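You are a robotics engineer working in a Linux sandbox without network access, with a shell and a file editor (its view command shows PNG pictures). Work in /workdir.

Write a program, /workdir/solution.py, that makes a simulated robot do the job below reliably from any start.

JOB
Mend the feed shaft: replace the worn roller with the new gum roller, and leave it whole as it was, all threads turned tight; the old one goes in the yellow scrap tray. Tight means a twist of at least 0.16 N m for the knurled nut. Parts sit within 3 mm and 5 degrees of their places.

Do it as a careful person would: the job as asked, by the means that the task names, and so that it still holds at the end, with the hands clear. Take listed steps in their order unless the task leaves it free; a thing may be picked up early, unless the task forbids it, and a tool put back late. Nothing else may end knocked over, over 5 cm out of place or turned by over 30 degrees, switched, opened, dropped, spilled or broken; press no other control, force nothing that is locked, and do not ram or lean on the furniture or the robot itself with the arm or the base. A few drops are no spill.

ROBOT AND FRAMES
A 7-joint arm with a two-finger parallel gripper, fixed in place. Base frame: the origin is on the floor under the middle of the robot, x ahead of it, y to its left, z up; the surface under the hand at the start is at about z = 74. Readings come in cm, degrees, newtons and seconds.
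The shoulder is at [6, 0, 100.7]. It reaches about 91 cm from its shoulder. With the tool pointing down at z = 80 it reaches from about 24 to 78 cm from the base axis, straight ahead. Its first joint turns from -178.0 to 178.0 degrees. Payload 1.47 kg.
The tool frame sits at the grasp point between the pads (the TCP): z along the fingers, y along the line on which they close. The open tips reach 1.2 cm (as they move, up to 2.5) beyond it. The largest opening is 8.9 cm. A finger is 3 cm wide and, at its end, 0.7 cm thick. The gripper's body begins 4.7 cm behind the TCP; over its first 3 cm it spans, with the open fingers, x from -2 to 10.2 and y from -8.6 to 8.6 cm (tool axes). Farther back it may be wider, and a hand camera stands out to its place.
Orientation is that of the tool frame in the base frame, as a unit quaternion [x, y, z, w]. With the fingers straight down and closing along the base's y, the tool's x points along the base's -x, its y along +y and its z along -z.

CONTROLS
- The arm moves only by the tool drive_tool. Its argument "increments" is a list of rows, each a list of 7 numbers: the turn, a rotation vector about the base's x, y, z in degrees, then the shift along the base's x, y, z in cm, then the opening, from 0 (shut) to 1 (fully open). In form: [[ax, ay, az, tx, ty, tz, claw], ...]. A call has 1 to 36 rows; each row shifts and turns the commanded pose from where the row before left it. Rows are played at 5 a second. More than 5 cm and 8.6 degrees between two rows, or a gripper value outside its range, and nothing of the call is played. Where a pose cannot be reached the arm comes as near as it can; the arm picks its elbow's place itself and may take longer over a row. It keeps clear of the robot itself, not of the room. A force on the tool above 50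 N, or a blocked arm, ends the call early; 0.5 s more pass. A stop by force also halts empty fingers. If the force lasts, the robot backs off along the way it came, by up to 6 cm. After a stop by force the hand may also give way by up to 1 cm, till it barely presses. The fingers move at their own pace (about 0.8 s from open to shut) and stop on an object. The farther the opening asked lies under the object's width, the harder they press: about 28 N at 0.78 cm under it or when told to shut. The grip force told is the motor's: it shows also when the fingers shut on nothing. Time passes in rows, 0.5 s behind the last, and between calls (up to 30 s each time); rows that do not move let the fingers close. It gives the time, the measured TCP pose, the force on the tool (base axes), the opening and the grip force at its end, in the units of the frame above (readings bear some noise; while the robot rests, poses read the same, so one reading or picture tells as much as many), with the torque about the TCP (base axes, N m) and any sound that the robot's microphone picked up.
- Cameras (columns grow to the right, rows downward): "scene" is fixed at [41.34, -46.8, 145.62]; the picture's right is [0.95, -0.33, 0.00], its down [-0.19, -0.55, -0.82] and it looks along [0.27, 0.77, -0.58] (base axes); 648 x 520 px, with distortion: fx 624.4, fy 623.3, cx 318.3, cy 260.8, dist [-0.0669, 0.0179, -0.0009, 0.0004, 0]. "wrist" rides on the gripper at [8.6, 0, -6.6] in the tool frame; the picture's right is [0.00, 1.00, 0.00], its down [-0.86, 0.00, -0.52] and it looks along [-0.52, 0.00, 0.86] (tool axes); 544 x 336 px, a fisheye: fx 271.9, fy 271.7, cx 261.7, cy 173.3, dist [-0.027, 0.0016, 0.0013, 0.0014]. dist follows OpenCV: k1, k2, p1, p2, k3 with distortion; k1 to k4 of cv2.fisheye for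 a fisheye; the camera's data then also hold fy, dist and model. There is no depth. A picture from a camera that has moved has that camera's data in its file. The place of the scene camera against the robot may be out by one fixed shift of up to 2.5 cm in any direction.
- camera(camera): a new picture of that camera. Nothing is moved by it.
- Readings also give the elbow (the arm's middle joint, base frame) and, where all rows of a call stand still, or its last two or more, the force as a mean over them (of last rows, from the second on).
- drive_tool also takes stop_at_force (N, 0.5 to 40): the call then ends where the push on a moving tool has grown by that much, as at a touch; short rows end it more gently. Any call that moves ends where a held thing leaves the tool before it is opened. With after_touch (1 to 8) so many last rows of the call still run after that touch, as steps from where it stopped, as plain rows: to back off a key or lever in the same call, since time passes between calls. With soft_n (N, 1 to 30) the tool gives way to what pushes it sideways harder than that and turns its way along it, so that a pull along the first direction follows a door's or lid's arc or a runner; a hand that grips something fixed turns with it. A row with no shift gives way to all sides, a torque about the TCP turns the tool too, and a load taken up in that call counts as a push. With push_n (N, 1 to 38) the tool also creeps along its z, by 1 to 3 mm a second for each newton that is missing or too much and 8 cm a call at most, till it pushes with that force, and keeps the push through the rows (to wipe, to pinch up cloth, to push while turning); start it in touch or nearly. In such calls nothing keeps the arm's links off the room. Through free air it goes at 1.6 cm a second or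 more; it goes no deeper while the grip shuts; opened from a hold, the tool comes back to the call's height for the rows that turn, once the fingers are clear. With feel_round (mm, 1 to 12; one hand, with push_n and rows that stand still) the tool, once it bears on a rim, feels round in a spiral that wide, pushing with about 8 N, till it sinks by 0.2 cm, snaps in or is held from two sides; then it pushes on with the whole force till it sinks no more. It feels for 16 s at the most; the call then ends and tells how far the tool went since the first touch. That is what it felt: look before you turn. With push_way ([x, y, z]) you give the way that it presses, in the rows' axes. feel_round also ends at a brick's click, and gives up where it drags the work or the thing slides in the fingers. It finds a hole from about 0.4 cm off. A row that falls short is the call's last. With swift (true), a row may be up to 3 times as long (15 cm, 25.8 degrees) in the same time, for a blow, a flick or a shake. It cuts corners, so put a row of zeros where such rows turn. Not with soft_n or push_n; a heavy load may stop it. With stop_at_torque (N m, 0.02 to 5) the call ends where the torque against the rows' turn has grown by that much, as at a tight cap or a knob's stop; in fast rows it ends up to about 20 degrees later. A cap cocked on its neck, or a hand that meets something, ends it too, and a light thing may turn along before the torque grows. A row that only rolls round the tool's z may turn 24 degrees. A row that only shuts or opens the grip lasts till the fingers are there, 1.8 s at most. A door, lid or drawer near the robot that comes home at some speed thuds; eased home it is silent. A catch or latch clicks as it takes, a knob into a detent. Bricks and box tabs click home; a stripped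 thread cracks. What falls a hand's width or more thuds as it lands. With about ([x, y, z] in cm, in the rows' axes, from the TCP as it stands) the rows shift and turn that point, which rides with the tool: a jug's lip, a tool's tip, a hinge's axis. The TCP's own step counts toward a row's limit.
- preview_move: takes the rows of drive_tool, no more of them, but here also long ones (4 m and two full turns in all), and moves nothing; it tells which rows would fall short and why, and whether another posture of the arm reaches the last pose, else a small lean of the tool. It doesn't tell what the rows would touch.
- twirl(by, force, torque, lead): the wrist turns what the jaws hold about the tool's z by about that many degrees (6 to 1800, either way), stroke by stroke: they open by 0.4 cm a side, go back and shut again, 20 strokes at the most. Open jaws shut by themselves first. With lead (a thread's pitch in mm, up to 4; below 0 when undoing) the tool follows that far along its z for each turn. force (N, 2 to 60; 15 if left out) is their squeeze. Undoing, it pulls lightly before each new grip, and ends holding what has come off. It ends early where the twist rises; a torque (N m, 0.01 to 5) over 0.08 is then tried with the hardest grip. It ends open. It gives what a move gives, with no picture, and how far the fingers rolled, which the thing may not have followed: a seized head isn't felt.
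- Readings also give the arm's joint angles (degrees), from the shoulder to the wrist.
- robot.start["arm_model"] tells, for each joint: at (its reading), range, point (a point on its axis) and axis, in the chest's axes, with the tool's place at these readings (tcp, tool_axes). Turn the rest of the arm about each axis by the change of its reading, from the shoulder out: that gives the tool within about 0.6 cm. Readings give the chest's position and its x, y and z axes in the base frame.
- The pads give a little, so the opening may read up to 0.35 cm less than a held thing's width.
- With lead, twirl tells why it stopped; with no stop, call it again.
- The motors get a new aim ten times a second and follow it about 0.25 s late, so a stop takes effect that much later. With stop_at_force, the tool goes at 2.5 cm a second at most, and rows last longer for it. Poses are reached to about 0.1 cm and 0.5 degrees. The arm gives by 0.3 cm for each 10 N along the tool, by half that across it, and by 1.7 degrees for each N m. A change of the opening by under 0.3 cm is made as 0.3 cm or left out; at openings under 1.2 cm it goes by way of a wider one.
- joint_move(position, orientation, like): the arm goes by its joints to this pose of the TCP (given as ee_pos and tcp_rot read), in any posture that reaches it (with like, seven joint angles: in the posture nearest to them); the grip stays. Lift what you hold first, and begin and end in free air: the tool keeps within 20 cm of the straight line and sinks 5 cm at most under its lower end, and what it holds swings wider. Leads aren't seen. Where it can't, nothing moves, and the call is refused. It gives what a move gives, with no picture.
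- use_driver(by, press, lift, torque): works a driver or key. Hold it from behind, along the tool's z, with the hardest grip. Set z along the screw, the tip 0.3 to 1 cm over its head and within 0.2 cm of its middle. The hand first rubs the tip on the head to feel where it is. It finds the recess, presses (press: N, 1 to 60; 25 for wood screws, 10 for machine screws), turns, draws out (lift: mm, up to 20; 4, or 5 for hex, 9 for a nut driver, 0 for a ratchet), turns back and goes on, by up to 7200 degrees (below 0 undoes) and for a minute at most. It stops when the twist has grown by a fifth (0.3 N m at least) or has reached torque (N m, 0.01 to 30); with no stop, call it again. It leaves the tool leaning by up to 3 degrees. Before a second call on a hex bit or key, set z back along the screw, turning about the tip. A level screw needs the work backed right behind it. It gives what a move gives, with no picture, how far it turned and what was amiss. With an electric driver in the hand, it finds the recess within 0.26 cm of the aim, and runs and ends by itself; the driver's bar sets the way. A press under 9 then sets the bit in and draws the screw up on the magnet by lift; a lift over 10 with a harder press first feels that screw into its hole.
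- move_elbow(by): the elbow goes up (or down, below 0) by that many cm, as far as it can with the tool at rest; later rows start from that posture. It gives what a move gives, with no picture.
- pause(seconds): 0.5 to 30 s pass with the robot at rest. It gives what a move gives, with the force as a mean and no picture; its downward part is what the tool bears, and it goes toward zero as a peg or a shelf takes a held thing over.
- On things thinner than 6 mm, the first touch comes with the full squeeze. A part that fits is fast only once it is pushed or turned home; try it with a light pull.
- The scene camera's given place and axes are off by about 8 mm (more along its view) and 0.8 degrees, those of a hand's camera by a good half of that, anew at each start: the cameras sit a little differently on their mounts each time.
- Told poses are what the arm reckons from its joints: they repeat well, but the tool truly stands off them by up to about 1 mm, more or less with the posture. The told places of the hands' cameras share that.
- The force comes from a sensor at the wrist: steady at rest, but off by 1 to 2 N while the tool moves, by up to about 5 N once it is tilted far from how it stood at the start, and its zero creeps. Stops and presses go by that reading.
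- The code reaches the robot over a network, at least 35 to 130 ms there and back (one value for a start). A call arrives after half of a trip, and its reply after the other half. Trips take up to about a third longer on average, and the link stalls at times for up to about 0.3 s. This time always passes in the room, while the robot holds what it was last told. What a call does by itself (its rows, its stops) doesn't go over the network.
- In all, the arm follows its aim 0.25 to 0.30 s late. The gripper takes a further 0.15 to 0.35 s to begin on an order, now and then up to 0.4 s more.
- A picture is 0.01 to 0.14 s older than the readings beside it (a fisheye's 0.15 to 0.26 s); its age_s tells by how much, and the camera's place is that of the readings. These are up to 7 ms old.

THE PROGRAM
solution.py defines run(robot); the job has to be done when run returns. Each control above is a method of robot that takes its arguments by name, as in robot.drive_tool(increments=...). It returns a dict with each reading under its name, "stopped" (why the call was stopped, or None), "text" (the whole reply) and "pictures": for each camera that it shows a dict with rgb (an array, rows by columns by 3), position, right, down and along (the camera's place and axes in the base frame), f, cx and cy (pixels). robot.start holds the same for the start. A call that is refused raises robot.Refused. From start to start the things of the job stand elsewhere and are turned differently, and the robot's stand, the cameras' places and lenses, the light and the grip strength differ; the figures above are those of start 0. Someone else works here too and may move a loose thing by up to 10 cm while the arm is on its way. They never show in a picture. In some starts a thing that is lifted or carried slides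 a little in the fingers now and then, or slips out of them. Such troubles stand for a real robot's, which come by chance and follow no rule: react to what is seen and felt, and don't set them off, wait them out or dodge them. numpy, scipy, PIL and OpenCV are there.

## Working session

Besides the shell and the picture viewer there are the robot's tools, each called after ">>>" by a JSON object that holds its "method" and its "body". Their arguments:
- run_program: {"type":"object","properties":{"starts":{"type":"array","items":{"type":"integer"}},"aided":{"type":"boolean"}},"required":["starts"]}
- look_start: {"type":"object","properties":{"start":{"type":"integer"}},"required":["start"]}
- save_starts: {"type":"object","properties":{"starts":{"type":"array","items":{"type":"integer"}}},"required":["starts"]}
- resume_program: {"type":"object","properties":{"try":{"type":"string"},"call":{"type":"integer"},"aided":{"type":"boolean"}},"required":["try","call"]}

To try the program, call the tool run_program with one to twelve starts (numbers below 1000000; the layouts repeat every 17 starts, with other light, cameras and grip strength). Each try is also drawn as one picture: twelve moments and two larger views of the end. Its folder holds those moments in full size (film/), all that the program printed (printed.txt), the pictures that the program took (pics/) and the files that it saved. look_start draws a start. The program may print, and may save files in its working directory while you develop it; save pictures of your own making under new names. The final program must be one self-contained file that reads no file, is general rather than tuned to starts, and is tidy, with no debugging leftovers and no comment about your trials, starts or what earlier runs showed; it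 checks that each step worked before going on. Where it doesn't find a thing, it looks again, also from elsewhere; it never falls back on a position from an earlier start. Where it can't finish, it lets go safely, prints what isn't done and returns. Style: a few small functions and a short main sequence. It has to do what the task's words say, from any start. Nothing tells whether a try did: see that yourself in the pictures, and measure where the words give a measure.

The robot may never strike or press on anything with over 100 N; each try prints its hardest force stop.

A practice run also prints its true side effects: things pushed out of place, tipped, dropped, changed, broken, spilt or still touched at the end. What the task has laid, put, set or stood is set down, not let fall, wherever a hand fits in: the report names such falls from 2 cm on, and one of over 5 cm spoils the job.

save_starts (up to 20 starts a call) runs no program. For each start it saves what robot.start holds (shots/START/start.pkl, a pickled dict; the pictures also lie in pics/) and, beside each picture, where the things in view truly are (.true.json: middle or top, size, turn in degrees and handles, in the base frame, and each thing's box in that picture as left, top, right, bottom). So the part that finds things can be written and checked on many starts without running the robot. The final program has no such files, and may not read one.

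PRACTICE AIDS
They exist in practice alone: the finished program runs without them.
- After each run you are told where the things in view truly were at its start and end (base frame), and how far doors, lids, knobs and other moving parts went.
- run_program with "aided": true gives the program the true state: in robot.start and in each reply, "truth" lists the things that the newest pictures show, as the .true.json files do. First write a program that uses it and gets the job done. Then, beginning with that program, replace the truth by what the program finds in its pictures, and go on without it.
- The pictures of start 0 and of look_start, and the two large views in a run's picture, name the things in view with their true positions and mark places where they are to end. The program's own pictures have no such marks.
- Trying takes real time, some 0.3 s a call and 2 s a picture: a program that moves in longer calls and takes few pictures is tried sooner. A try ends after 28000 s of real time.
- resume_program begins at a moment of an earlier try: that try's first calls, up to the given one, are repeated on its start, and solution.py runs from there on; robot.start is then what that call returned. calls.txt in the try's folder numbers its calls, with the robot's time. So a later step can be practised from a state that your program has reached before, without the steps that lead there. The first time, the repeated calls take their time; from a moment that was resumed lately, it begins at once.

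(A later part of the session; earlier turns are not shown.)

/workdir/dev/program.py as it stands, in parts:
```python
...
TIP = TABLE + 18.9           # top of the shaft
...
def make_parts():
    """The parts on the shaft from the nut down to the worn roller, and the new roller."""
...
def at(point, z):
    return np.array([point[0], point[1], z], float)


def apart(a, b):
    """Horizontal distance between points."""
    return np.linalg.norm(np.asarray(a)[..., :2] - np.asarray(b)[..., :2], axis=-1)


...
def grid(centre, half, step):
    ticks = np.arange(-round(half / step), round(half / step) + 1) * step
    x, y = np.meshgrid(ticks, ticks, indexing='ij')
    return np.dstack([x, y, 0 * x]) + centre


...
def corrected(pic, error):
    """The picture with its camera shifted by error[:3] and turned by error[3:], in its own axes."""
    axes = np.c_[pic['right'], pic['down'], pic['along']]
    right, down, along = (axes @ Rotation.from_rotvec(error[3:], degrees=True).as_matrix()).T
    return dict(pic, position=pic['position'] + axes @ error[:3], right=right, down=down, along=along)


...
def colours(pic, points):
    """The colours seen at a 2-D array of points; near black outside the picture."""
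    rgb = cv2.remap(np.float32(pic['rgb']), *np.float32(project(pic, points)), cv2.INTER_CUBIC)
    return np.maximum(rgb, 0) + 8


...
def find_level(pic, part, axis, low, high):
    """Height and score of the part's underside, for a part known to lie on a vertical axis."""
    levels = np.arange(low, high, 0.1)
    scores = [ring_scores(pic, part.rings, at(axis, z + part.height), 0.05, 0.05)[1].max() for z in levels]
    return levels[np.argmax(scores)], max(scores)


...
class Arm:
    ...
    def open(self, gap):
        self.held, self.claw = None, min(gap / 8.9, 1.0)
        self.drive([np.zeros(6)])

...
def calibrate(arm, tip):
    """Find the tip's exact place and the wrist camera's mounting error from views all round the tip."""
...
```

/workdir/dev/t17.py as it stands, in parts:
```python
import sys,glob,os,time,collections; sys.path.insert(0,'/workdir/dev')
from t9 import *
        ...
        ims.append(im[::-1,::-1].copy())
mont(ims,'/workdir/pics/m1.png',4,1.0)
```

>>> {"method": "run_program", "body": {"starts": [1136,1137,1138,1139,1140,1141,1142,1143,1144,1145,1146,1147]}}

```text
start 1136: the program ran to its end; ended at 857 s after 246 calls; force stops 0; side effects: none; picture: runs/024_start1136/film.png
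truly, at the start (base frame, cm): shaft bearing middle [61.0, 5.0, 78.5], turned -90.0 degrees; brass spacer middle [61.0, 5.0, 79.9], turned -90.0 degrees; gum roller middle [53.9, -8.9, 75.4], turned -28.0 degrees; grooved pulley middle [61.0, 5.0, 84.4], turned -90.0 degrees; gum roller middle [61.0, 5.0, 86.7], turned -90.0 degrees; shaft bearing middle [61.0, 5.0, 88.6], turned -90.0 degrees; timing pulley middle [61.0, 5.0, 90.2], turned -90.0 degrees; knurled nut middle [61.0, 5.0, 92.0], turned -90.0 degrees; worn roller middle [61.0, 5.0, 82.1], turned -90.0 degrees; yellow scrap tray top [62.0, 31.0, 74.4], turned -90.0 degrees
truly, at the end (base frame, cm): shaft bearing middle [61.0, 5.0, 78.5], turned -91.0 degrees; brass spacer middle [61.0, 5.0, 79.9], turned -91.0 degrees; gum roller middle [61.0, 5.0, 82.1], turned -13.0 degrees; grooved pulley middle [61.0, 5.0, 84.4], turned -92.0 degrees; gum roller middle [61.0, 5.0, 86.7], turned -93.0 degrees; shaft bearing middle [61.0, 5.0, 88.6], turned -94.0 degrees; timing pulley middle [61.0, 5.0, 90.2], turned -92.0 degrees; knurled nut middle [61.0, 5.0, 92.0], turned 14.0 degrees; worn roller middle [61.9, 30.8, 75.8], turned -67.0 degrees; yellow scrap tray top [62.0, 31.0, 74.4], turned -90.0 degrees; scrap tray middle [62.0, 31.0, 75.7], turned -90.0 degrees; leaflet middle [89.1, 0.5, 87.3], turned -91.0 degrees
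Done: the roller is replaced and the nut is tight.

start 1137: the program ran to its end; ended at 858 s after 247 calls; force stops 0; side effects: none; picture: runs/024_start1137/film.png
truly, at the start (base frame, cm): shaft bearing middle [71.0, -5.0, 78.5], turned -90.0 degrees; gum roller middle [57.5, -15.6, 75.4], turned -48.0 degrees; grooved pulley middle [71.0, -5.0, 84.4], turned -90.0 degrees; gum roller middle [71.0, -5.0, 86.7], turned -90.0 degrees; shaft bearing middle [71.0, -5.0, 88.6], turned -90.0 degrees; timing pulley middle [71.0, -5.0, 90.2], turned -90.0 degrees; knurled nut middle [71.0, -5.0, 92.0], turned -90.0 degrees; worn roller middle [71.0, -5.0, 82.1], turned -90.0 degrees; yellow scrap tray top [72.0, 21.0, 74.4], turned -90.0 degrees
truly, at the end (base frame, cm): shaft bearing middle [71.0, -5.0, 78.5], turned -90.0 degrees; brass spacer middle [71.0, -5.0, 79.9], turned -90.0 degrees; gum roller middle [71.0, -5.0, 82.1], turned -36.0 degrees; grooved pulley middle [71.0, -5.0, 84.4], turned -90.0 degrees; gum roller middle [71.0, -5.0, 86.7], turned -90.0 degrees; shaft bearing middle [71.0, -5.0, 88.6], turned -90.0 degrees; timing pulley middle [71.0, -5.0, 90.2], turned -90.0 degrees; knurled nut middle [71.0, -5.0, 92.0], turned 24.0 degrees; worn roller middle [71.8, 20.7, 75.8], turned -68.0 degrees; yellow scrap tray top [72.1, 21.0, 74.4], turned -90.0 degrees; leaflet middle [89.5, -14.3, 87.3], turned -79.0 degrees; scrap tray middle [72.1, 21.0, 75.7], turned -90.0 degrees
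Done: the roller is replaced and the nut is tight.

start 1138: the program ran to its end; ended at 828 s after 244 calls; force stops 0; side effects: none; picture: runs/024_start1138/film.png
truly, at the start (base frame, cm): shaft bearing middle [61.0, 25.0, 78.5], turned -90.0 degrees; brass spacer middle [61.0, 25.0, 79.9], turned -90.0 degrees; gum roller middle [62.8, 7.5, 75.4], turned -132.0 degrees; grooved pulley middle [61.0, 25.0, 84.4], turned -90.0 degrees; gum roller middle [61.0, 25.0, 86.7], turned -90.0 degrees; shaft bearing middle [61.0, 25.0, 88.6], turned -90.0 degrees; timing pulley middle [61.0, 25.0, 90.2], turned -90.0 degrees; knurled nut middle [61.0, 25.0, 92.0], turned -90.0 degrees; worn roller middle [61.0, 25.0, 82.1], turned -90.0 degrees; yellow scrap tray top [62.0, 51.0, 74.4], turned -90.0 degrees
truly, at the end (base frame, cm): shaft bearing middle [61.0, 25.0, 78.5], turned -90.0 degrees; brass spacer middle [61.0, 25.0, 79.9], turned -90.0 degrees; gum roller middle [61.0, 25.0, 82.1], turned -115.0 degrees; grooved pulley middle [61.0, 25.0, 84.4], turned -90.0 degrees; gum roller middle [61.0, 25.0, 86.7], turned -90.0 degrees; shaft bearing middle [61.0, 25.0, 88.6], turned -91.0 degrees; timing pulley middle [61.0, 25.0, 90.2], turned -91.0 degrees; knurled nut middle [61.0, 25.0, 92.0], turned 8.0 degrees; worn roller middle [62.3, 50.4, 75.8], turned -74.0 degrees; yellow scrap tray top [62.0, 51.0, 74.4], turned -90.0 degrees; leaflet middle [84.3, 11.4, 87.3], turned -94.0 degrees; scrap tray middle [62.0, 51.0, 75.7], turned -90.0 degrees
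Done: the roller is replaced and the nut is tight.

start 1139: the program ran to its end; ended at 837 s after 248 calls; force stops 0; side effects: none; picture: runs/024_start1139/film.png
truly, at the start (base frame, cm): shaft bearing middle [66.0, 20.0, 78.5], turned -90.0 degrees; brass spacer middle [66.0, 20.0, 79.9], turned -90.0 degrees; gum roller middle [56.4, 22.4, 75.4], turned -96.0 degrees; grooved pulley middle [66.0, 20.0, 84.4], turned -90.0 degrees; gum roller middle [66.0, 20.0, 86.7], turned -90.0 degrees; shaft bearing middle [66.0, 20.0, 88.6], turned -90.0 degrees; timing pulley middle [66.0, 20.0, 90.2], turned -90.0 degrees; knurled nut middle [66.0, 20.0, 92.0], turned -90.0 degrees; worn roller middle [66.0, 20.0, 82.1], turned -90.0 degrees; yellow scrap tray top [67.0, 46.0, 74.4], turned -90.0 degrees
truly, at the end (base frame, cm): shaft bearing middle [66.0, 20.0, 78.5], turned -90.0 degrees; brass spacer middle [66.0, 20.0, 79.9], turned -90.0 degrees; gum roller middle [66.0, 20.0, 82.1], turned -102.0 degrees; grooved pulley middle [66.0, 20.0, 84.4], turned -89.0 degrees; gum roller middle [66.0, 20.0, 86.7], turned -89.0 degrees; shaft bearing middle [66.0, 20.0, 88.6], turned -89.0 degrees; timing pulley middle [66.0, 20.0, 90.2], turned -89.0 degrees; knurled nut middle [66.0, 20.0, 92.0], turned 21.0 degrees; worn roller middle [66.7, 45.3, 75.8], turned -72.0 degrees; yellow scrap tray top [67.0, 46.0, 74.4], turned -90.0 degrees; leaflet middle [91.1, 10.0, 87.3], turned -75.0 degrees; scrap tray middle [67.0, 46.0, 75.7], turned -90.0 degrees
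Done: the roller is replaced and the nut is tight.

start 1140: the program ran to its end; ended at 303 s after 105 calls; force stops 0; side effects: none; picture: runs/024_start1140/film.png
truly, at the start (base frame, cm): shaft bearing middle [61.0, 0.0, 78.5], turned -90.0 degrees; brass spacer middle [61.0, 0.0, 79.9], turned -90.0 degrees; gum roller middle [69.4, 10.5, 75.4], turned -114.0 degrees; grooved pulley middle [61.0, 0.0, 84.4], turned -90.0 degrees; gum roller middle [61.0, 0.0, 86.7], turned -90.0 degrees; shaft bearing middle [61.0, 0.0, 88.6], turned -90.0 degrees; timing pulley middle [61.0, 0.0, 90.2], turned -90.0 degrees; knurled nut middle [61.0, 0.0, 92.0], turned -90.0 degrees; worn roller middle [61.0, 0.0, 82.1], turned -90.0 degrees; yellow scrap tray top [62.0, 26.0, 74.4], turned -90.0 degrees
truly, at the end (base frame, cm): shaft bearing middle [61.0, 0.0, 78.5], turned -90.0 degrees; brass spacer middle [61.0, 0.0, 79.9], turned -90.0 degrees; gum roller middle [69.4, 10.5, 75.4], turned -114.0 degrees; grooved pulley middle [61.0, 0.0, 84.4], turned -90.0 degrees; gum roller middle [61.0, 0.0, 86.7], turned -90.0 degrees; shaft bearing middle [61.0, 0.0, 88.6], turned -90.0 degrees; timing pulley middle [61.0, 0.0, 90.2], turned -90.0 degrees; knurled nut middle [64.1, -12.2, 74.7], turned 19.0 degrees; worn roller middle [61.0, 0.0, 82.1], turned -90.0 degrees; yellow scrap tray top [62.0, 26.0, 74.4], turned -90.0 degrees; scrap tray middle [62.0, 26.0, 75.7], turned -90.0 degrees; leaflet middle [86.5, 6.8, 87.3], turned -89.0 degrees
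Trouble: the knurled nut is not properly in the fingers.
Trouble: the fingers missed the knurled nut.
Trouble: the fingers missed the knurled nut.
Trouble: the fingers missed the knurled nut.
Trouble: the fingers missed the knurled nut.
Trouble: the fingers missed the knurled nut.
Trouble: the fingers missed the knurled nut.
Stopped: the knurled nut could not be handled. Not done: park the knurled nut; park the timing pulley; park the bearing; park the gum roller; park the grooved pulley; scrap the worn roller; thread on the new roller; thread on the grooved pulley; thread on the gum roller; thread on the bearing; thread on the timing pulley; screw on the knurled nut

start 1141: the program ran to its end; ended at 837 s after 245 calls; force stops 0; side effects: none; picture: runs/024_start1141/film.png
truly, at the start (base frame, cm): shaft bearing middle [66.0, -5.0, 78.5], turned -90.0 degrees; brass spacer middle [66.0, -5.0, 79.9], turned -90.0 degrees; gum roller middle [65.6, -17.5, 75.4], turned -48.0 degrees; grooved pulley middle [66.0, -5.0, 84.4], turned -90.0 degrees; gum roller middle [66.0, -5.0, 86.7], turned -90.0 degrees; shaft bearing middle [66.0, -5.0, 88.6], turned -90.0 degrees; timing pulley middle [66.0, -5.0, 90.2], turned -90.0 degrees; knurled nut middle [66.0, -5.0, 92.0], turned -90.0 degrees; worn roller middle [66.0, -5.0, 82.1], turned -90.0 degrees; yellow scrap tray top [67.0, 21.0, 74.4], turned -90.0 degrees
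truly, at the end (base frame, cm): shaft bearing middle [66.0, -5.0, 78.5], turned -90.0 degrees; brass spacer middle [66.0, -5.0, 79.9], turned -90.0 degrees; gum roller middle [66.0, -5.0, 82.1], turned -37.0 degrees; grooved pulley middle [66.0, -5.0, 84.4], turned -90.0 degrees; gum roller middle [66.0, -5.0, 86.7], turned -90.0 degrees; shaft bearing middle [66.0, -5.0, 88.6], turned -90.0 degrees; timing pulley middle [66.0, -5.0, 90.2], turned -89.0 degrees; knurled nut middle [66.0, -5.0, 92.0], turned 23.0 degrees; worn roller middle [67.1, 20.6, 75.8], turned -66.0 degrees; yellow scrap tray top [67.1, 21.0, 74.4], turned -90.0 degrees; scrap tray middle [67.1, 21.0, 75.7], turned -90.0 degrees
Done: the roller is replaced and the nut is tight.

start 1142: the program ran to its end; ended at 839 s after 248 calls; force stops 0; side effects: none; picture: runs/024_start1142/film.png
truly, at the start (base frame, cm): shaft bearing middle [43.2, -50.2, 78.5], turned -135.0 degrees; brass spacer middle [43.2, -50.2, 79.9], turned -135.0 degrees; gum roller middle [31.1, -42.4, 75.4], turned 149.0 degrees; grooved pulley middle [43.2, -50.2, 84.4], turned -135.0 degrees; gum roller middle [43.2, -50.2, 86.7], turned -135.0 degrees; shaft bearing middle [43.2, -50.2, 88.6], turned -135.0 degrees; timing pulley middle [43.2, -50.2, 90.2], turned -135.0 degrees; knurled nut middle [43.2, -50.2, 92.0], turned -135.0 degrees; worn roller middle [43.2, -50.2, 82.1], turned -135.0 degrees; yellow scrap tray top [62.2, -32.5, 74.4], turned -135.0 degrees
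truly, at the end (base frame, cm): shaft bearing middle [43.2, -50.2, 78.5], turned -135.0 degrees; brass spacer middle [43.2, -50.2, 79.9], turned -135.0 degrees; gum roller middle [43.2, -50.2, 82.1], turned 155.0 degrees; grooved pulley middle [43.2, -50.2, 84.4], turned -136.0 degrees; gum roller middle [43.1, -50.2, 86.7], turned -134.0 degrees; shaft bearing middle [43.2, -50.2, 88.6], turned -135.0 degrees; timing pulley middle [43.1, -50.2, 90.2], turned -134.0 degrees; knurled nut middle [43.2, -50.2, 92.0], turned -25.0 degrees; worn roller middle [61.7, -32.5, 75.8], turned -112.0 degrees; yellow scrap tray top [62.3, -32.5, 74.4], turned -135.0 degrees; scrap tray middle [62.3, -32.5, 75.7], turned -135.0 degrees; leaflet middle [49.1, -73.3, 87.3], turned -142.0 degrees
Done: the roller is replaced and the nut is tight.

start 1143: the program ran to its end; ended at 860 s after 247 calls; force stops 0; side effects: none; picture: runs/024_start1143/film.png
truly, at the start (base frame, cm): shaft bearing middle [66.0, -20.0, 78.5], turned -90.0 degrees; brass spacer middle [66.0, -20.0, 79.9], turned -90.0 degrees; gum roller middle [57.8, -35.4, 75.4], turned 129.0 degrees; grooved pulley middle [66.0, -20.0, 84.4], turned -90.0 degrees; gum roller middle [66.0, -20.0, 86.7], turned -90.0 degrees; shaft bearing middle [66.0, -20.0, 88.6], turned -90.0 degrees; timing pulley middle [66.0, -20.0, 90.2], turned -90.0 degrees; knurled nut middle [66.0, -20.0, 92.0], turned -90.0 degrees; worn roller middle [66.0, -20.0, 82.1], turned -90.0 degrees; yellow scrap tray top [67.0, 6.0, 74.4], turned -90.0 degrees
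truly, at the end (base frame, cm): shaft bearing middle [66.0, -20.0, 78.5], turned -91.0 degrees; brass spacer middle [66.0, -20.0, 79.9], turned -91.0 degrees; gum roller middle [66.0, -20.0, 82.1], turned 146.0 degrees; grooved pulley middle [66.0, -20.0, 84.4], turned -91.0 degrees; gum roller middle [66.0, -20.0, 86.7], turned -91.0 degrees; shaft bearing middle [66.0, -20.0, 88.6], turned -92.0 degrees; timing pulley middle [66.0, -20.0, 90.2], turned -94.0 degrees; knurled nut middle [66.0, -20.0, 92.0], turned 10.0 degrees; worn roller middle [66.5, 5.4, 75.8], turned -67.0 degrees; yellow scrap tray top [67.1, 6.0, 74.4], turned -90.0 degrees; scrap tray middle [67.1, 6.0, 75.7], turned -90.0 degrees; leaflet middle [90.8, -15.4, 87.3], turned -109.0 degrees
Done: the roller is replaced and the nut is tight.

start 1144: the program ran to its end; ended at 834 s after 242 calls; force stops 0; side effects: none; picture: runs/024_start1144/film.png
truly, at the start (base frame, cm): shaft bearing middle [66.0, -20.0, 78.5], turned -90.0 degrees; brass spacer middle [66.0, -20.0, 79.9], turned -90.0 degrees; gum roller middle [53.2, -37.9, 75.4], turned 67.0 degrees; grooved pulley middle [66.0, -20.0, 84.4], turned -90.0 degrees; gum roller middle [66.0, -20.0, 86.7], turned -90.0 degrees; shaft bearing middle [66.0, -20.0, 88.6], turned -90.0 degrees; timing pulley middle [66.0, -20.0, 90.2], turned -90.0 degrees; knurled nut middle [66.0, -20.0, 92.0], turned -90.0 degrees; worn roller middle [66.0, -20.0, 82.1], turned -90.0 degrees; yellow scrap tray top [67.0, 6.0, 74.4], turned -90.0 degrees
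truly, at the end (base frame, cm): shaft bearing middle [66.0, -20.0, 78.5], turned -90.0 degrees; brass spacer middle [66.0, -20.0, 79.9], turned -90.0 degrees; gum roller middle [66.0, -20.0, 82.1], turned 87.0 degrees; grooved pulley middle [66.0, -20.0, 84.4], turned -90.0 degrees; gum roller middle [66.0, -20.0, 86.7], turned -90.0 degrees; shaft bearing middle [66.0, -20.0, 88.6], turned -91.0 degrees; timing pulley middle [66.0, -20.0, 90.2], turned -92.0 degrees; knurled nut middle [66.0, -20.0, 92.0], turned 11.0 degrees; worn roller middle [66.5, 5.8, 75.8], turned -66.0 degrees; yellow scrap tray top [67.1, 6.0, 74.4], turned -90.0 degrees; scrap tray middle [67.1, 6.0, 75.7], turned -90.0 degrees
Done: the roller is replaced and the nut is tight.

start 1145: the program ran to its end; ended at 973 s after 326 calls; force stops 0; side effects: none; picture: runs/024_start1145/film.png
truly, at the start (base frame, cm): shaft bearing middle [50.2, -43.1, 78.5], turned -135.0 degrees; brass spacer middle [50.2, -43.1, 79.9], turned -135.0 degrees; gum roller middle [37.2, -47.7, 75.4], turned 174.0 degrees; grooved pulley middle [50.2, -43.1, 84.4], turned -135.0 degrees; gum roller middle [50.2, -43.1, 86.7], turned -135.0 degrees; shaft bearing middle [50.2, -43.1, 88.6], turned -135.0 degrees; timing pulley middle [50.2, -43.1, 90.2], turned -135.0 degrees; knurled nut middle [50.2, -43.1, 92.0], turned -135.0 degrees; worn roller middle [50.2, -43.1, 82.1], turned -135.0 degrees; yellow scrap tray top [69.3, -25.5, 74.4], turned -135.0 degrees
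truly, at the end (base frame, cm): shaft bearing middle [50.2, -43.1, 78.5], turned -135.0 degrees; brass spacer middle [50.2, -43.1, 79.9], turned -135.0 degrees; gum roller middle [50.2, -43.1, 82.1], turned -172.0 degrees; grooved pulley middle [50.2, -43.2, 84.4], turned -135.0 degrees; gum roller middle [50.2, -43.1, 86.7], turned -136.0 degrees; shaft bearing middle [50.2, -43.2, 88.6], turned -135.0 degrees; timing pulley middle [50.2, -43.1, 90.2], turned -170.0 degrees; knurled nut middle [50.2, -43.1, 92.0], turned -27.0 degrees; worn roller middle [69.2, -25.8, 75.8], turned -113.0 degrees; yellow scrap tray top [69.4, -25.5, 74.4], turned -135.0 degrees; scrap tray middle [69.4, -25.5, 75.7], turned -135.0 degrees; leaflet middle [69.3, -60.9, 87.3], turned -154.0 degrees
Trouble: the timing pulley is not properly in the fingers.
Trouble: the timing pulley is not properly in the fingers.
Done: the roller is replaced and the nut is tight.

start 1146: the program ran to its end; ended at 904 s after 283 calls; force stops 0; side effects: none; picture: runs/024_start1146/film.png
truly, at the start (base frame, cm): shaft bearing middle [43.2, -43.1, 78.5], turned -135.0 degrees; brass spacer middle [43.2, -43.1, 79.9], turned -135.0 degrees; gum roller middle [54.6, -46.3, 75.4], turned -142.0 degrees; grooved pulley middle [43.2, -43.1, 84.4], turned -135.0 degrees; gum roller middle [43.2, -43.1, 86.7], turned -135.0 degrees; shaft bearing middle [43.2, -43.1, 88.6], turned -135.0 degrees; timing pulley middle [43.2, -43.1, 90.2], turned -135.0 degrees; knurled nut middle [43.2, -43.1, 92.0], turned -135.0 degrees; worn roller middle [43.2, -43.1, 82.1], turned -135.0 degrees; yellow scrap tray top [62.2, -25.4, 74.4], turned -135.0 degrees
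truly, at the end (base frame, cm): shaft bearing middle [43.2, -43.1, 78.5], turned -135.0 degrees; brass spacer middle [43.2, -43.1, 79.9], turned -135.0 degrees; gum roller middle [43.1, -43.1, 82.1], turned -59.0 degrees; grooved pulley middle [43.2, -43.1, 84.4], turned -130.0 degrees; gum roller middle [43.2, -43.1, 86.7], turned -130.0 degrees; shaft bearing middle [43.2, -43.1, 88.6], turned -129.0 degrees; timing pulley middle [43.2, -43.1, 90.2], turned -134.0 degrees; knurled nut middle [43.2, -43.1, 92.0], turned -20.0 degrees; worn roller middle [62.0, -25.3, 75.8], turned -109.0 degrees; yellow scrap tray top [62.3, -25.5, 74.4], turned -135.0 degrees; scrap tray middle [62.3, -25.5, 75.7], turned -135.0 degrees
Trouble: the bearing is not properly in the fingers.
Done: the roller is replaced and the nut is tight.

start 1147: the program ran to its end; ended at 837 s after 248 calls; force stops 0; side effects: none; picture: runs/024_start1147/film.png
truly, at the start (base frame, cm): shaft bearing middle [71.0, 0.0, 78.5], turned -90.0 degrees; brass spacer middle [71.0, 0.0, 79.9], turned -90.0 degrees; gum roller middle [81.1, -5.7, 75.4], turned -70.0 degrees; grooved pulley middle [71.0, 0.0, 84.4], turned -90.0 degrees; gum roller middle [71.0, 0.0, 86.7], turned -90.0 degrees; shaft bearing middle [71.0, 0.0, 88.6], turned -90.0 degrees; timing pulley middle [71.0, 0.0, 90.2], turned -90.0 degrees; knurled nut middle [71.0, 0.0, 92.0], turned -90.0 degrees; worn roller middle [71.0, 0.0, 82.1], turned -90.0 degrees; yellow scrap tray top [72.0, 26.0, 74.4], turned -90.0 degrees
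truly, at the end (base frame, cm): shaft bearing middle [71.0, 0.0, 78.5], turned -91.0 degrees; brass spacer middle [71.0, 0.0, 79.9], turned -91.0 degrees; gum roller middle [71.0, 0.0, 82.1], turned -76.0 degrees; grooved pulley middle [71.0, 0.0, 84.4], turned -91.0 degrees; gum roller middle [71.0, 0.0, 86.7], turned -90.0 degrees; shaft bearing middle [71.0, 0.0, 88.6], turned -90.0 degrees; timing pulley middle [71.0, 0.0, 90.2], turned -90.0 degrees; knurled nut middle [71.0, 0.0, 92.0], turned 10.0 degrees; worn roller middle [72.0, 25.6, 75.8], turned -71.0 degrees; yellow scrap tray top [72.1, 26.0, 74.4], turned -90.0 degrees; scrap tray middle [72.1, 26.0, 75.7], turned -90.0 degrees; leaflet middle [97.7, -2.6, 87.3], turned -85.0 degrees
Done: the roller is replaced and the nut is tight.
```

```bash
cd /workdir; md5sum solution.py dev/program.py; ls runs/024_start1140 runs/024_start1140/pics | head -60; sed -n 26,110p runs/024_start1140/calls.txt | tr '\n' ';'
```

```text
2de4db6c80e293e9b228cbc8972c2088  solution.py
2de4db6c80e293e9b228cbc8972c2088  dev/program.py
runs/024_start1140:
calls.txt
film
film.png
pics
printed.txt
solution.py

runs/024_start1140/pics:
000_scene.json
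000_scene.png
000_wrist.json
000_wrist.png
003_wrist.json
003_wrist.png
006_wrist.json
006_wrist.png
008_wrist.json
008_wrist.png
010_wrist.json
010_wrist.png
013_wrist.json
013_wrist.png
015_wrist.json
015_wrist.png
017_wrist.json
017_wrist.png
020_wrist.json
020_wrist.png
047_wrist.json
047_wrist.png
059_wrist.json
059_wrist.png
071_wrist.json
071_wrist.png
084_wrist.json
084_wrist.png
097_wrist.json
097_wrist.png
108_wrist.json
108_wrist.png
26 162.8 s twirl;27 163.5 s drive_tool;28 210.1 s twirl;29 211.5 s drive_tool;30 213.0 s drive_tool;31 214.1 s drive_tool;32 215.3 s drive_tool;33 216.8 s drive_tool;34 217.6 s drive_tool;35 218.9 s drive_tool;36 226.7 s drive_tool;37 229.3 s drive_tool;38 230.4 s drive_tool;39 230.5 s camera;40 231.7 s drive_tool;41 232.4 s drive_tool;42 233.4 s drive_tool;43 235.3 s drive_tool;44 236.3 s drive_tool;45 237.9 s drive_tool;46 239.0 s drive_tool;47 240.4 s drive_tool;48 241.1 s drive_tool;49 242.1 s drive_tool;50 242.1 s camera;51 243.3 s drive_tool;52 244.1 s drive_tool;53 245.1 s drive_tool;54 247.0 s drive_tool;55 248.0 s drive_tool;56 249.7 s drive_tool;57 250.9 s drive_tool;58 252.3 s drive_tool;59 253.2 s drive_tool;60 254.1 s drive_tool;61 254.2 s camera;62 255.3 s drive_tool;63 256.1 s drive_tool;64 257.1 s drive_tool;65 259.0 s drive_tool;66 260.0 s drive_tool;67 260.9 s drive_tool;68 262.7 s drive_tool;69 263.9 s drive_tool;70 265.7 s drive_tool;71 266.4 s drive_tool;72 267.4 s drive_tool;73 267.4 s camera;74 268.6 s drive_tool;75 269.4 s drive_tool;76 270.3 s drive_tool;77 271.4 s drive_tool;78 273.4 s drive_tool;79 274.4 s drive_tool;80 276.1 s drive_tool;81 277.3 s drive_tool;82 278.7 s drive_tool;83 279.4 s drive_tool;84 280.4 s drive_tool;85 280.7 s camera;86 281.8 s drive_tool;87 282.6 s drive_tool;88 283.5 s drive_tool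;89 285.5 s drive_tool;90 286.4 s drive_tool;91 288.6 s drive_tool;92 289.8 s drive_tool;93 291.1 s drive_tool;94 291.9 s drive_tool;95 292.8 s drive_tool;96 292.9 s camera;97 294.0 s drive_tool;98 294.8 s drive_tool;99 295.7 s drive_tool;100 297.7 s drive_tool;101 298.6 s drive_tool;102 300.2 s drive_tool;103 301.4 s drive_tool;104 302.1 s drive_tool;105 303.4 s drive_tool;
```

View /workdir/runs/024_start1140/film.png

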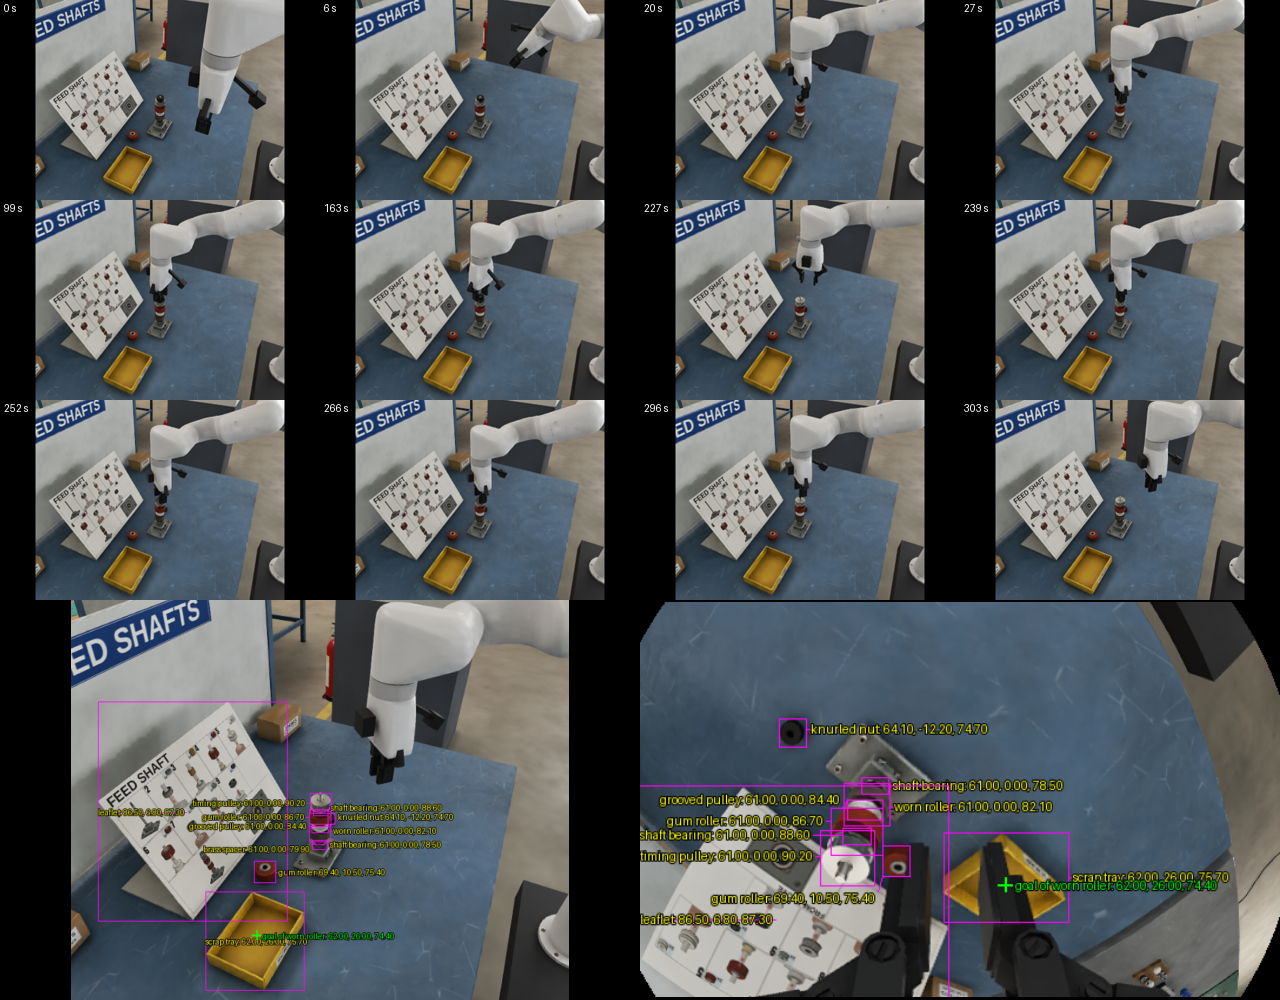

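```bash
cd /workdir && cat runs/024_start1140/pics/047_wrist.json | head -c 600; echo; cat > dev/t18.py <<'E'
import sys, json, glob, pickle; sys.path.insert(0,'/workdir/dev')
from program import *
import program as P
from PIL import Image
def load(f):
    j=json.load(open(f.replace('.png','.json'))); j=j.get('camera',j)
    pic={k:(np.array(v) if isinstance(v,list) else v) for k,v in j.items()}
    pic['rgb']=np.array(Image.open(f).convert('RGB')); return pic
fs=sorted(glob.glob('/workdir/runs/024_start1140/pics/*_wrist.png'))
pics=[load(f) for f in fs]
cal=pics[3:9]
class A:
    camera_error=np.zeros(6)
    def move(s,*a): pass
    def look(s): return cal.pop(0)
a=A(); shaft=calibrate(a,np.array([61,0,TIP])); print(shaft,a.camera_error)
nut=make_parts()[0]
tiles=[]
for f,pic in zip(fs[9:],pics[9:]):
    pic=corrected(pic,a.camera_error)
    print(f[-14:],find_level(pic,nut,shaft,nut.seat-0.6,TIP+0.3))
    tiles.append(colours(pic,grid(at(shaft,92.7),3,0.03)))
cv2.imwrite('/workdir/pics/m1.png',np.hstack(tiles)[...,::-1].clip(0,255).astype('uint8'))
E
python3 dev/t18.py; grep -h 'find_level' runs/01[789]_*/log.txt runs/02*/log.txt | sed -E 's/.*find_level pic[0-9]+ ([a-z ]+) \[.*\(([0-9.]+),(-?[0-9.]+)\).*/\1,\2,\3/' | python3 -c "
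import sys,collections
d=collections.defaultdict(list)
for l in sys.stdin:
    n,z,s=l.strip().split(','); d[n].append((float(s),float(z)))
for n,v in d.items():
    v.sort(); print(n,len(v),[x for x in v if x[0]<0.3][:34],'...',v[len(v)//2])
"
```

```text
{"position": [54.7, -6.11, 103.87], "right": [-0.705, 0.7092, -0.004], "down": [0.6062, 0.6054, 0.5158], "along": [0.3682, 0.3612, -0.8567], "f": 271.9, "cx": 261.7, "cy": 173.3, "fy": 271.7, "dist": [-0.027, 0.0016, 0.0013, 0.0014], "model": "fisheye", "age_s": 0.18}
[6.09180790e+01 2.70961184e-03 9.29000000e+01] [-0.32123486  0.21810146 -0.21239129 -0.01816915  0.39243165  0.13301804]
/047_wrist.png (np.float64(91.29999999999997), np.float32(0.25005177))
/059_wrist.png (np.float64(91.19999999999997), np.float32(0.21983415))
/071_wrist.png (np.float64(91.19999999999997), np.float32(0.21023545))
/084_wrist.png (np.float64(91.19999999999997), np.float32(0.20962831))
/097_wrist.png (np.float64(91.19999999999997), np.float32(0.24176791))
/108_wrist.png (np.float64(91.19999999999997), np.float32(0.21939349))
new roller 72 [(0.04, 88.1), (0.04, 89.8), (0.05, 88.1), (0.05, 88.2), (0.05, 88.2), (0.05, 89.8), (0.05, 89.8), (0.05, 89.8), (0.06, 87.9), (0.06, 88.0), (0.06, 88.0), (0.06, 88.1), (0.06, 88.1), (0.06, 88.2), (0.06, 89.8), (0.06, 89.8), (0.07, 87.8), (0.07, 87.9), (0.07, 87.9), (0.07, 88.0), (0.07, 88.0), (0.07, 90.0), (0.08, 88.0), (0.23, 80.8), (0.24, 80.5), (0.26, 80.2), (0.26, 80.7), (0.28, 80.6), (0.29, 80.7)] ... (0.33, 80.5)
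grooved pulley 67 [(0.08, 90.9), (0.09, 83.4), (0.09, 84.4), (0.09, 90.8), (0.09, 90.9), (0.1, 82.9), (0.1, 83.3), (0.1, 90.8), (0.11, 89.1), (0.11, 89.2), (0.11, 89.2), (0.11, 89.3), (0.11, 90.8), (0.11, 90.8), (0.11, 90.9), (0.12, 82.9), (0.12, 89.3), (0.12, 90.8), (0.13, 89.1), (0.13, 90.7), (0.13, 90.8), (0.14, 84.7), (0.22, 83.4), (0.27, 83.4), (0.28, 83.3), (0.29, 83.4)] ... (0.31, 83.4)
gum roller 61 [(0.05, 84.7), (0.05, 84.7), (0.05, 84.9), (0.05, 85.1), (0.06, 85.1), (0.06, 88.1), (0.06, 88.1), (0.06, 89.7), (0.06, 89.9), (0.06, 89.9), (0.07, 84.7), (0.07, 84.7), (0.08, 84.9), (0.08, 87.9), (0.08, 88.1), (0.09, 87.9), (0.29, 85.2), (0.29, 85.2)] ... (0.38, 85.1)
bearing 46 [(0.1, 87.5), (0.11, 87.9)] ... (0.39, 88.0)
knurled nut 84 [(0.06, 91.2), (0.06, 91.2), (0.07, 91.1), (0.07, 91.2), (0.07, 91.2), (0.07, 91.5), (0.09, 91.2), (0.1, 91.2), (0.1, 91.4), (0.1, 91.7), (0.1, 91.8), (0.11, 91.7), (0.12, 91.8), (0.12, 91.8), (0.13, 91.2), (0.13, 91.3), (0.13, 91.3), (0.13, 91.9), (0.14, 91.2), (0.14, 91.2), (0.15, 91.2), (0.15, 91.3), (0.16, 91.3), (0.17, 91.2), (0.17, 91.2), (0.17, 91.3), (0.18, 91.4), (0.19, 91.3), (0.19, 91.4), (0.2, 91.2), (0.21, 90.8), (0.21, 91.3), (0.21, 91.4), (0.22, 91.3)] ... (0.29, 91.4)
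timing pulley 53 [(0.06, 88.9), (0.09, 88.9), (0.12, 88.9), (0.13, 88.7), (0.13, 89.0), (0.14, 89.0), (0.14, 89.0), (0.15, 88.8), (0.15, 88.9), (0.24, 88.9), (0.27, 89.1), (0.28, 89.0), (0.28, 89.1), (0.29, 89.1), (0.29, 89.1), (0.29, 89.2)] ... (0.35, 89.1)
worn roller 5 [(0.04, 88.2), (0.04, 88.3), (0.04, 89.8), (0.05, 89.7), (0.08, 88.1)] ... (0.04, 89.8)
```

View /workdir/pics/m1.png

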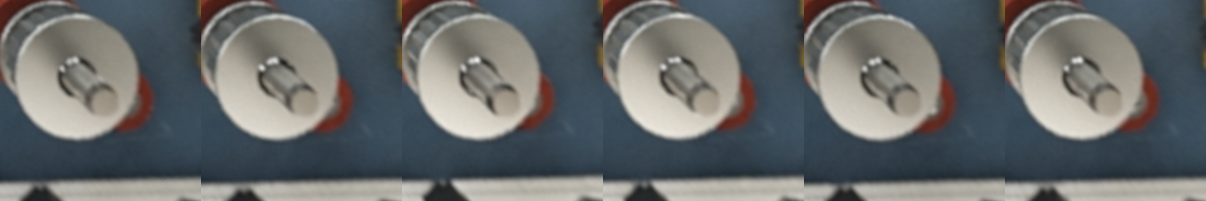

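```bash
cd /workdir && cat >> dev/t18.py <<'E'
def dark(pic, shaft):
    square=grid(at(shaft,TIP),1.4,0.1)
    face=colours(pic,square)[abs(apart(square,shaft)-1.05)<0.25]
    return np.median(face)/np.median(pic['rgb'])
rows=[]
for pic in pics[9:]:
    pic=corrected(pic,a.camera_error); rows.append((dark(pic,shaft),'1140',find_level(pic,nut,shaft,nut.seat-0.6,TIP+0.3),colours(pic,grid(at(shaft,92.7),2.6,0.08))))
for f in sorted(glob.glob('/workdir/runs/01[5-9]_*/log.pkl')+glob.glob('/workdir/runs/02*/log.pkl')):
    L=pickle.load(open(f,'rb'))
    if not L['bench']: continue
    for p in L['pics']:
        if p['ctx'] and p['ctx'][-1].startswith('level_on_shaft knurled'):
            pic=corrected(dict(p['pic'],rgb=cv2.imdecode(p['pic']['rgb'],1)),p['err']); sh=L['bench']['shaft']
            rows.append((dark(pic,sh),f.split('/')[-2][:3]+f.split('start')[-1][:-8]+('S' if 'leave' in p['ctx'][-2] else 'P'),find_level(pic,nut,sh,nut.seat-0.6,TIP+0.3),colours(pic,grid(at(sh,92.7),2.6,0.08))))
rows.sort(key=lambda r:r[0])
tiles=[]
for r in rows:
    t=cv2.resize(r[3].clip(0,255).astype('uint8'),(80,80))[...,::-1].copy()
    cv2.putText(t,'%.2f %.2f'%(r[0],r[2][1]),(1,10),0,0.36,(0,255,255),1); tiles.append(t)
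while len(tiles)%14: tiles.append(tiles[0]*0)
cv2.imwrite('/workdir/pics/m1.png',np.vstack([np.hstack(tiles[i:i+14]) for i in range(0,len(tiles),14)]))
print([round(float(r[0]),2) for r in rows])
E
python3 dev/t18.py | tail -1
```

```text
[0.27, 0.27, 0.28, 0.28, 0.32, 0.32, 0.32, 0.32, 0.32, 0.32, 0.32, 0.33, 0.33, 0.33, 0.33, 0.34, 0.34, 0.34, 0.34, 0.34, 0.34, 0.35, 0.35, 0.35, 0.35, 0.35, 0.36, 0.36, 0.36, 0.37, 0.37, 0.37, 0.37, 0.38, 0.38, 0.38, 0.38, 0.38, 0.38, 0.39, 0.39, 0.4, 0.4, 0.41, 0.41, 0.49, 0.49, 0.52, 0.53, 0.54, 0.55, 0.56, 0.6, 0.65, 0.67, 0.67, 0.69, 0.69, 0.72, 0.75, 1.12, 1.17, 1.31, 1.36, 1.39, 1.39, 1.4, 1.43, 1.45, 1.45, 1.46, 1.47, 1.48, 1.5, 1.52, 1.59, 1.69, 1.77, 1.87, 1.96, 2.13, 2.13, 2.15, 2.43, 2.43, 2.44, 2.44, 2.46, 2.46, 2.47]
```

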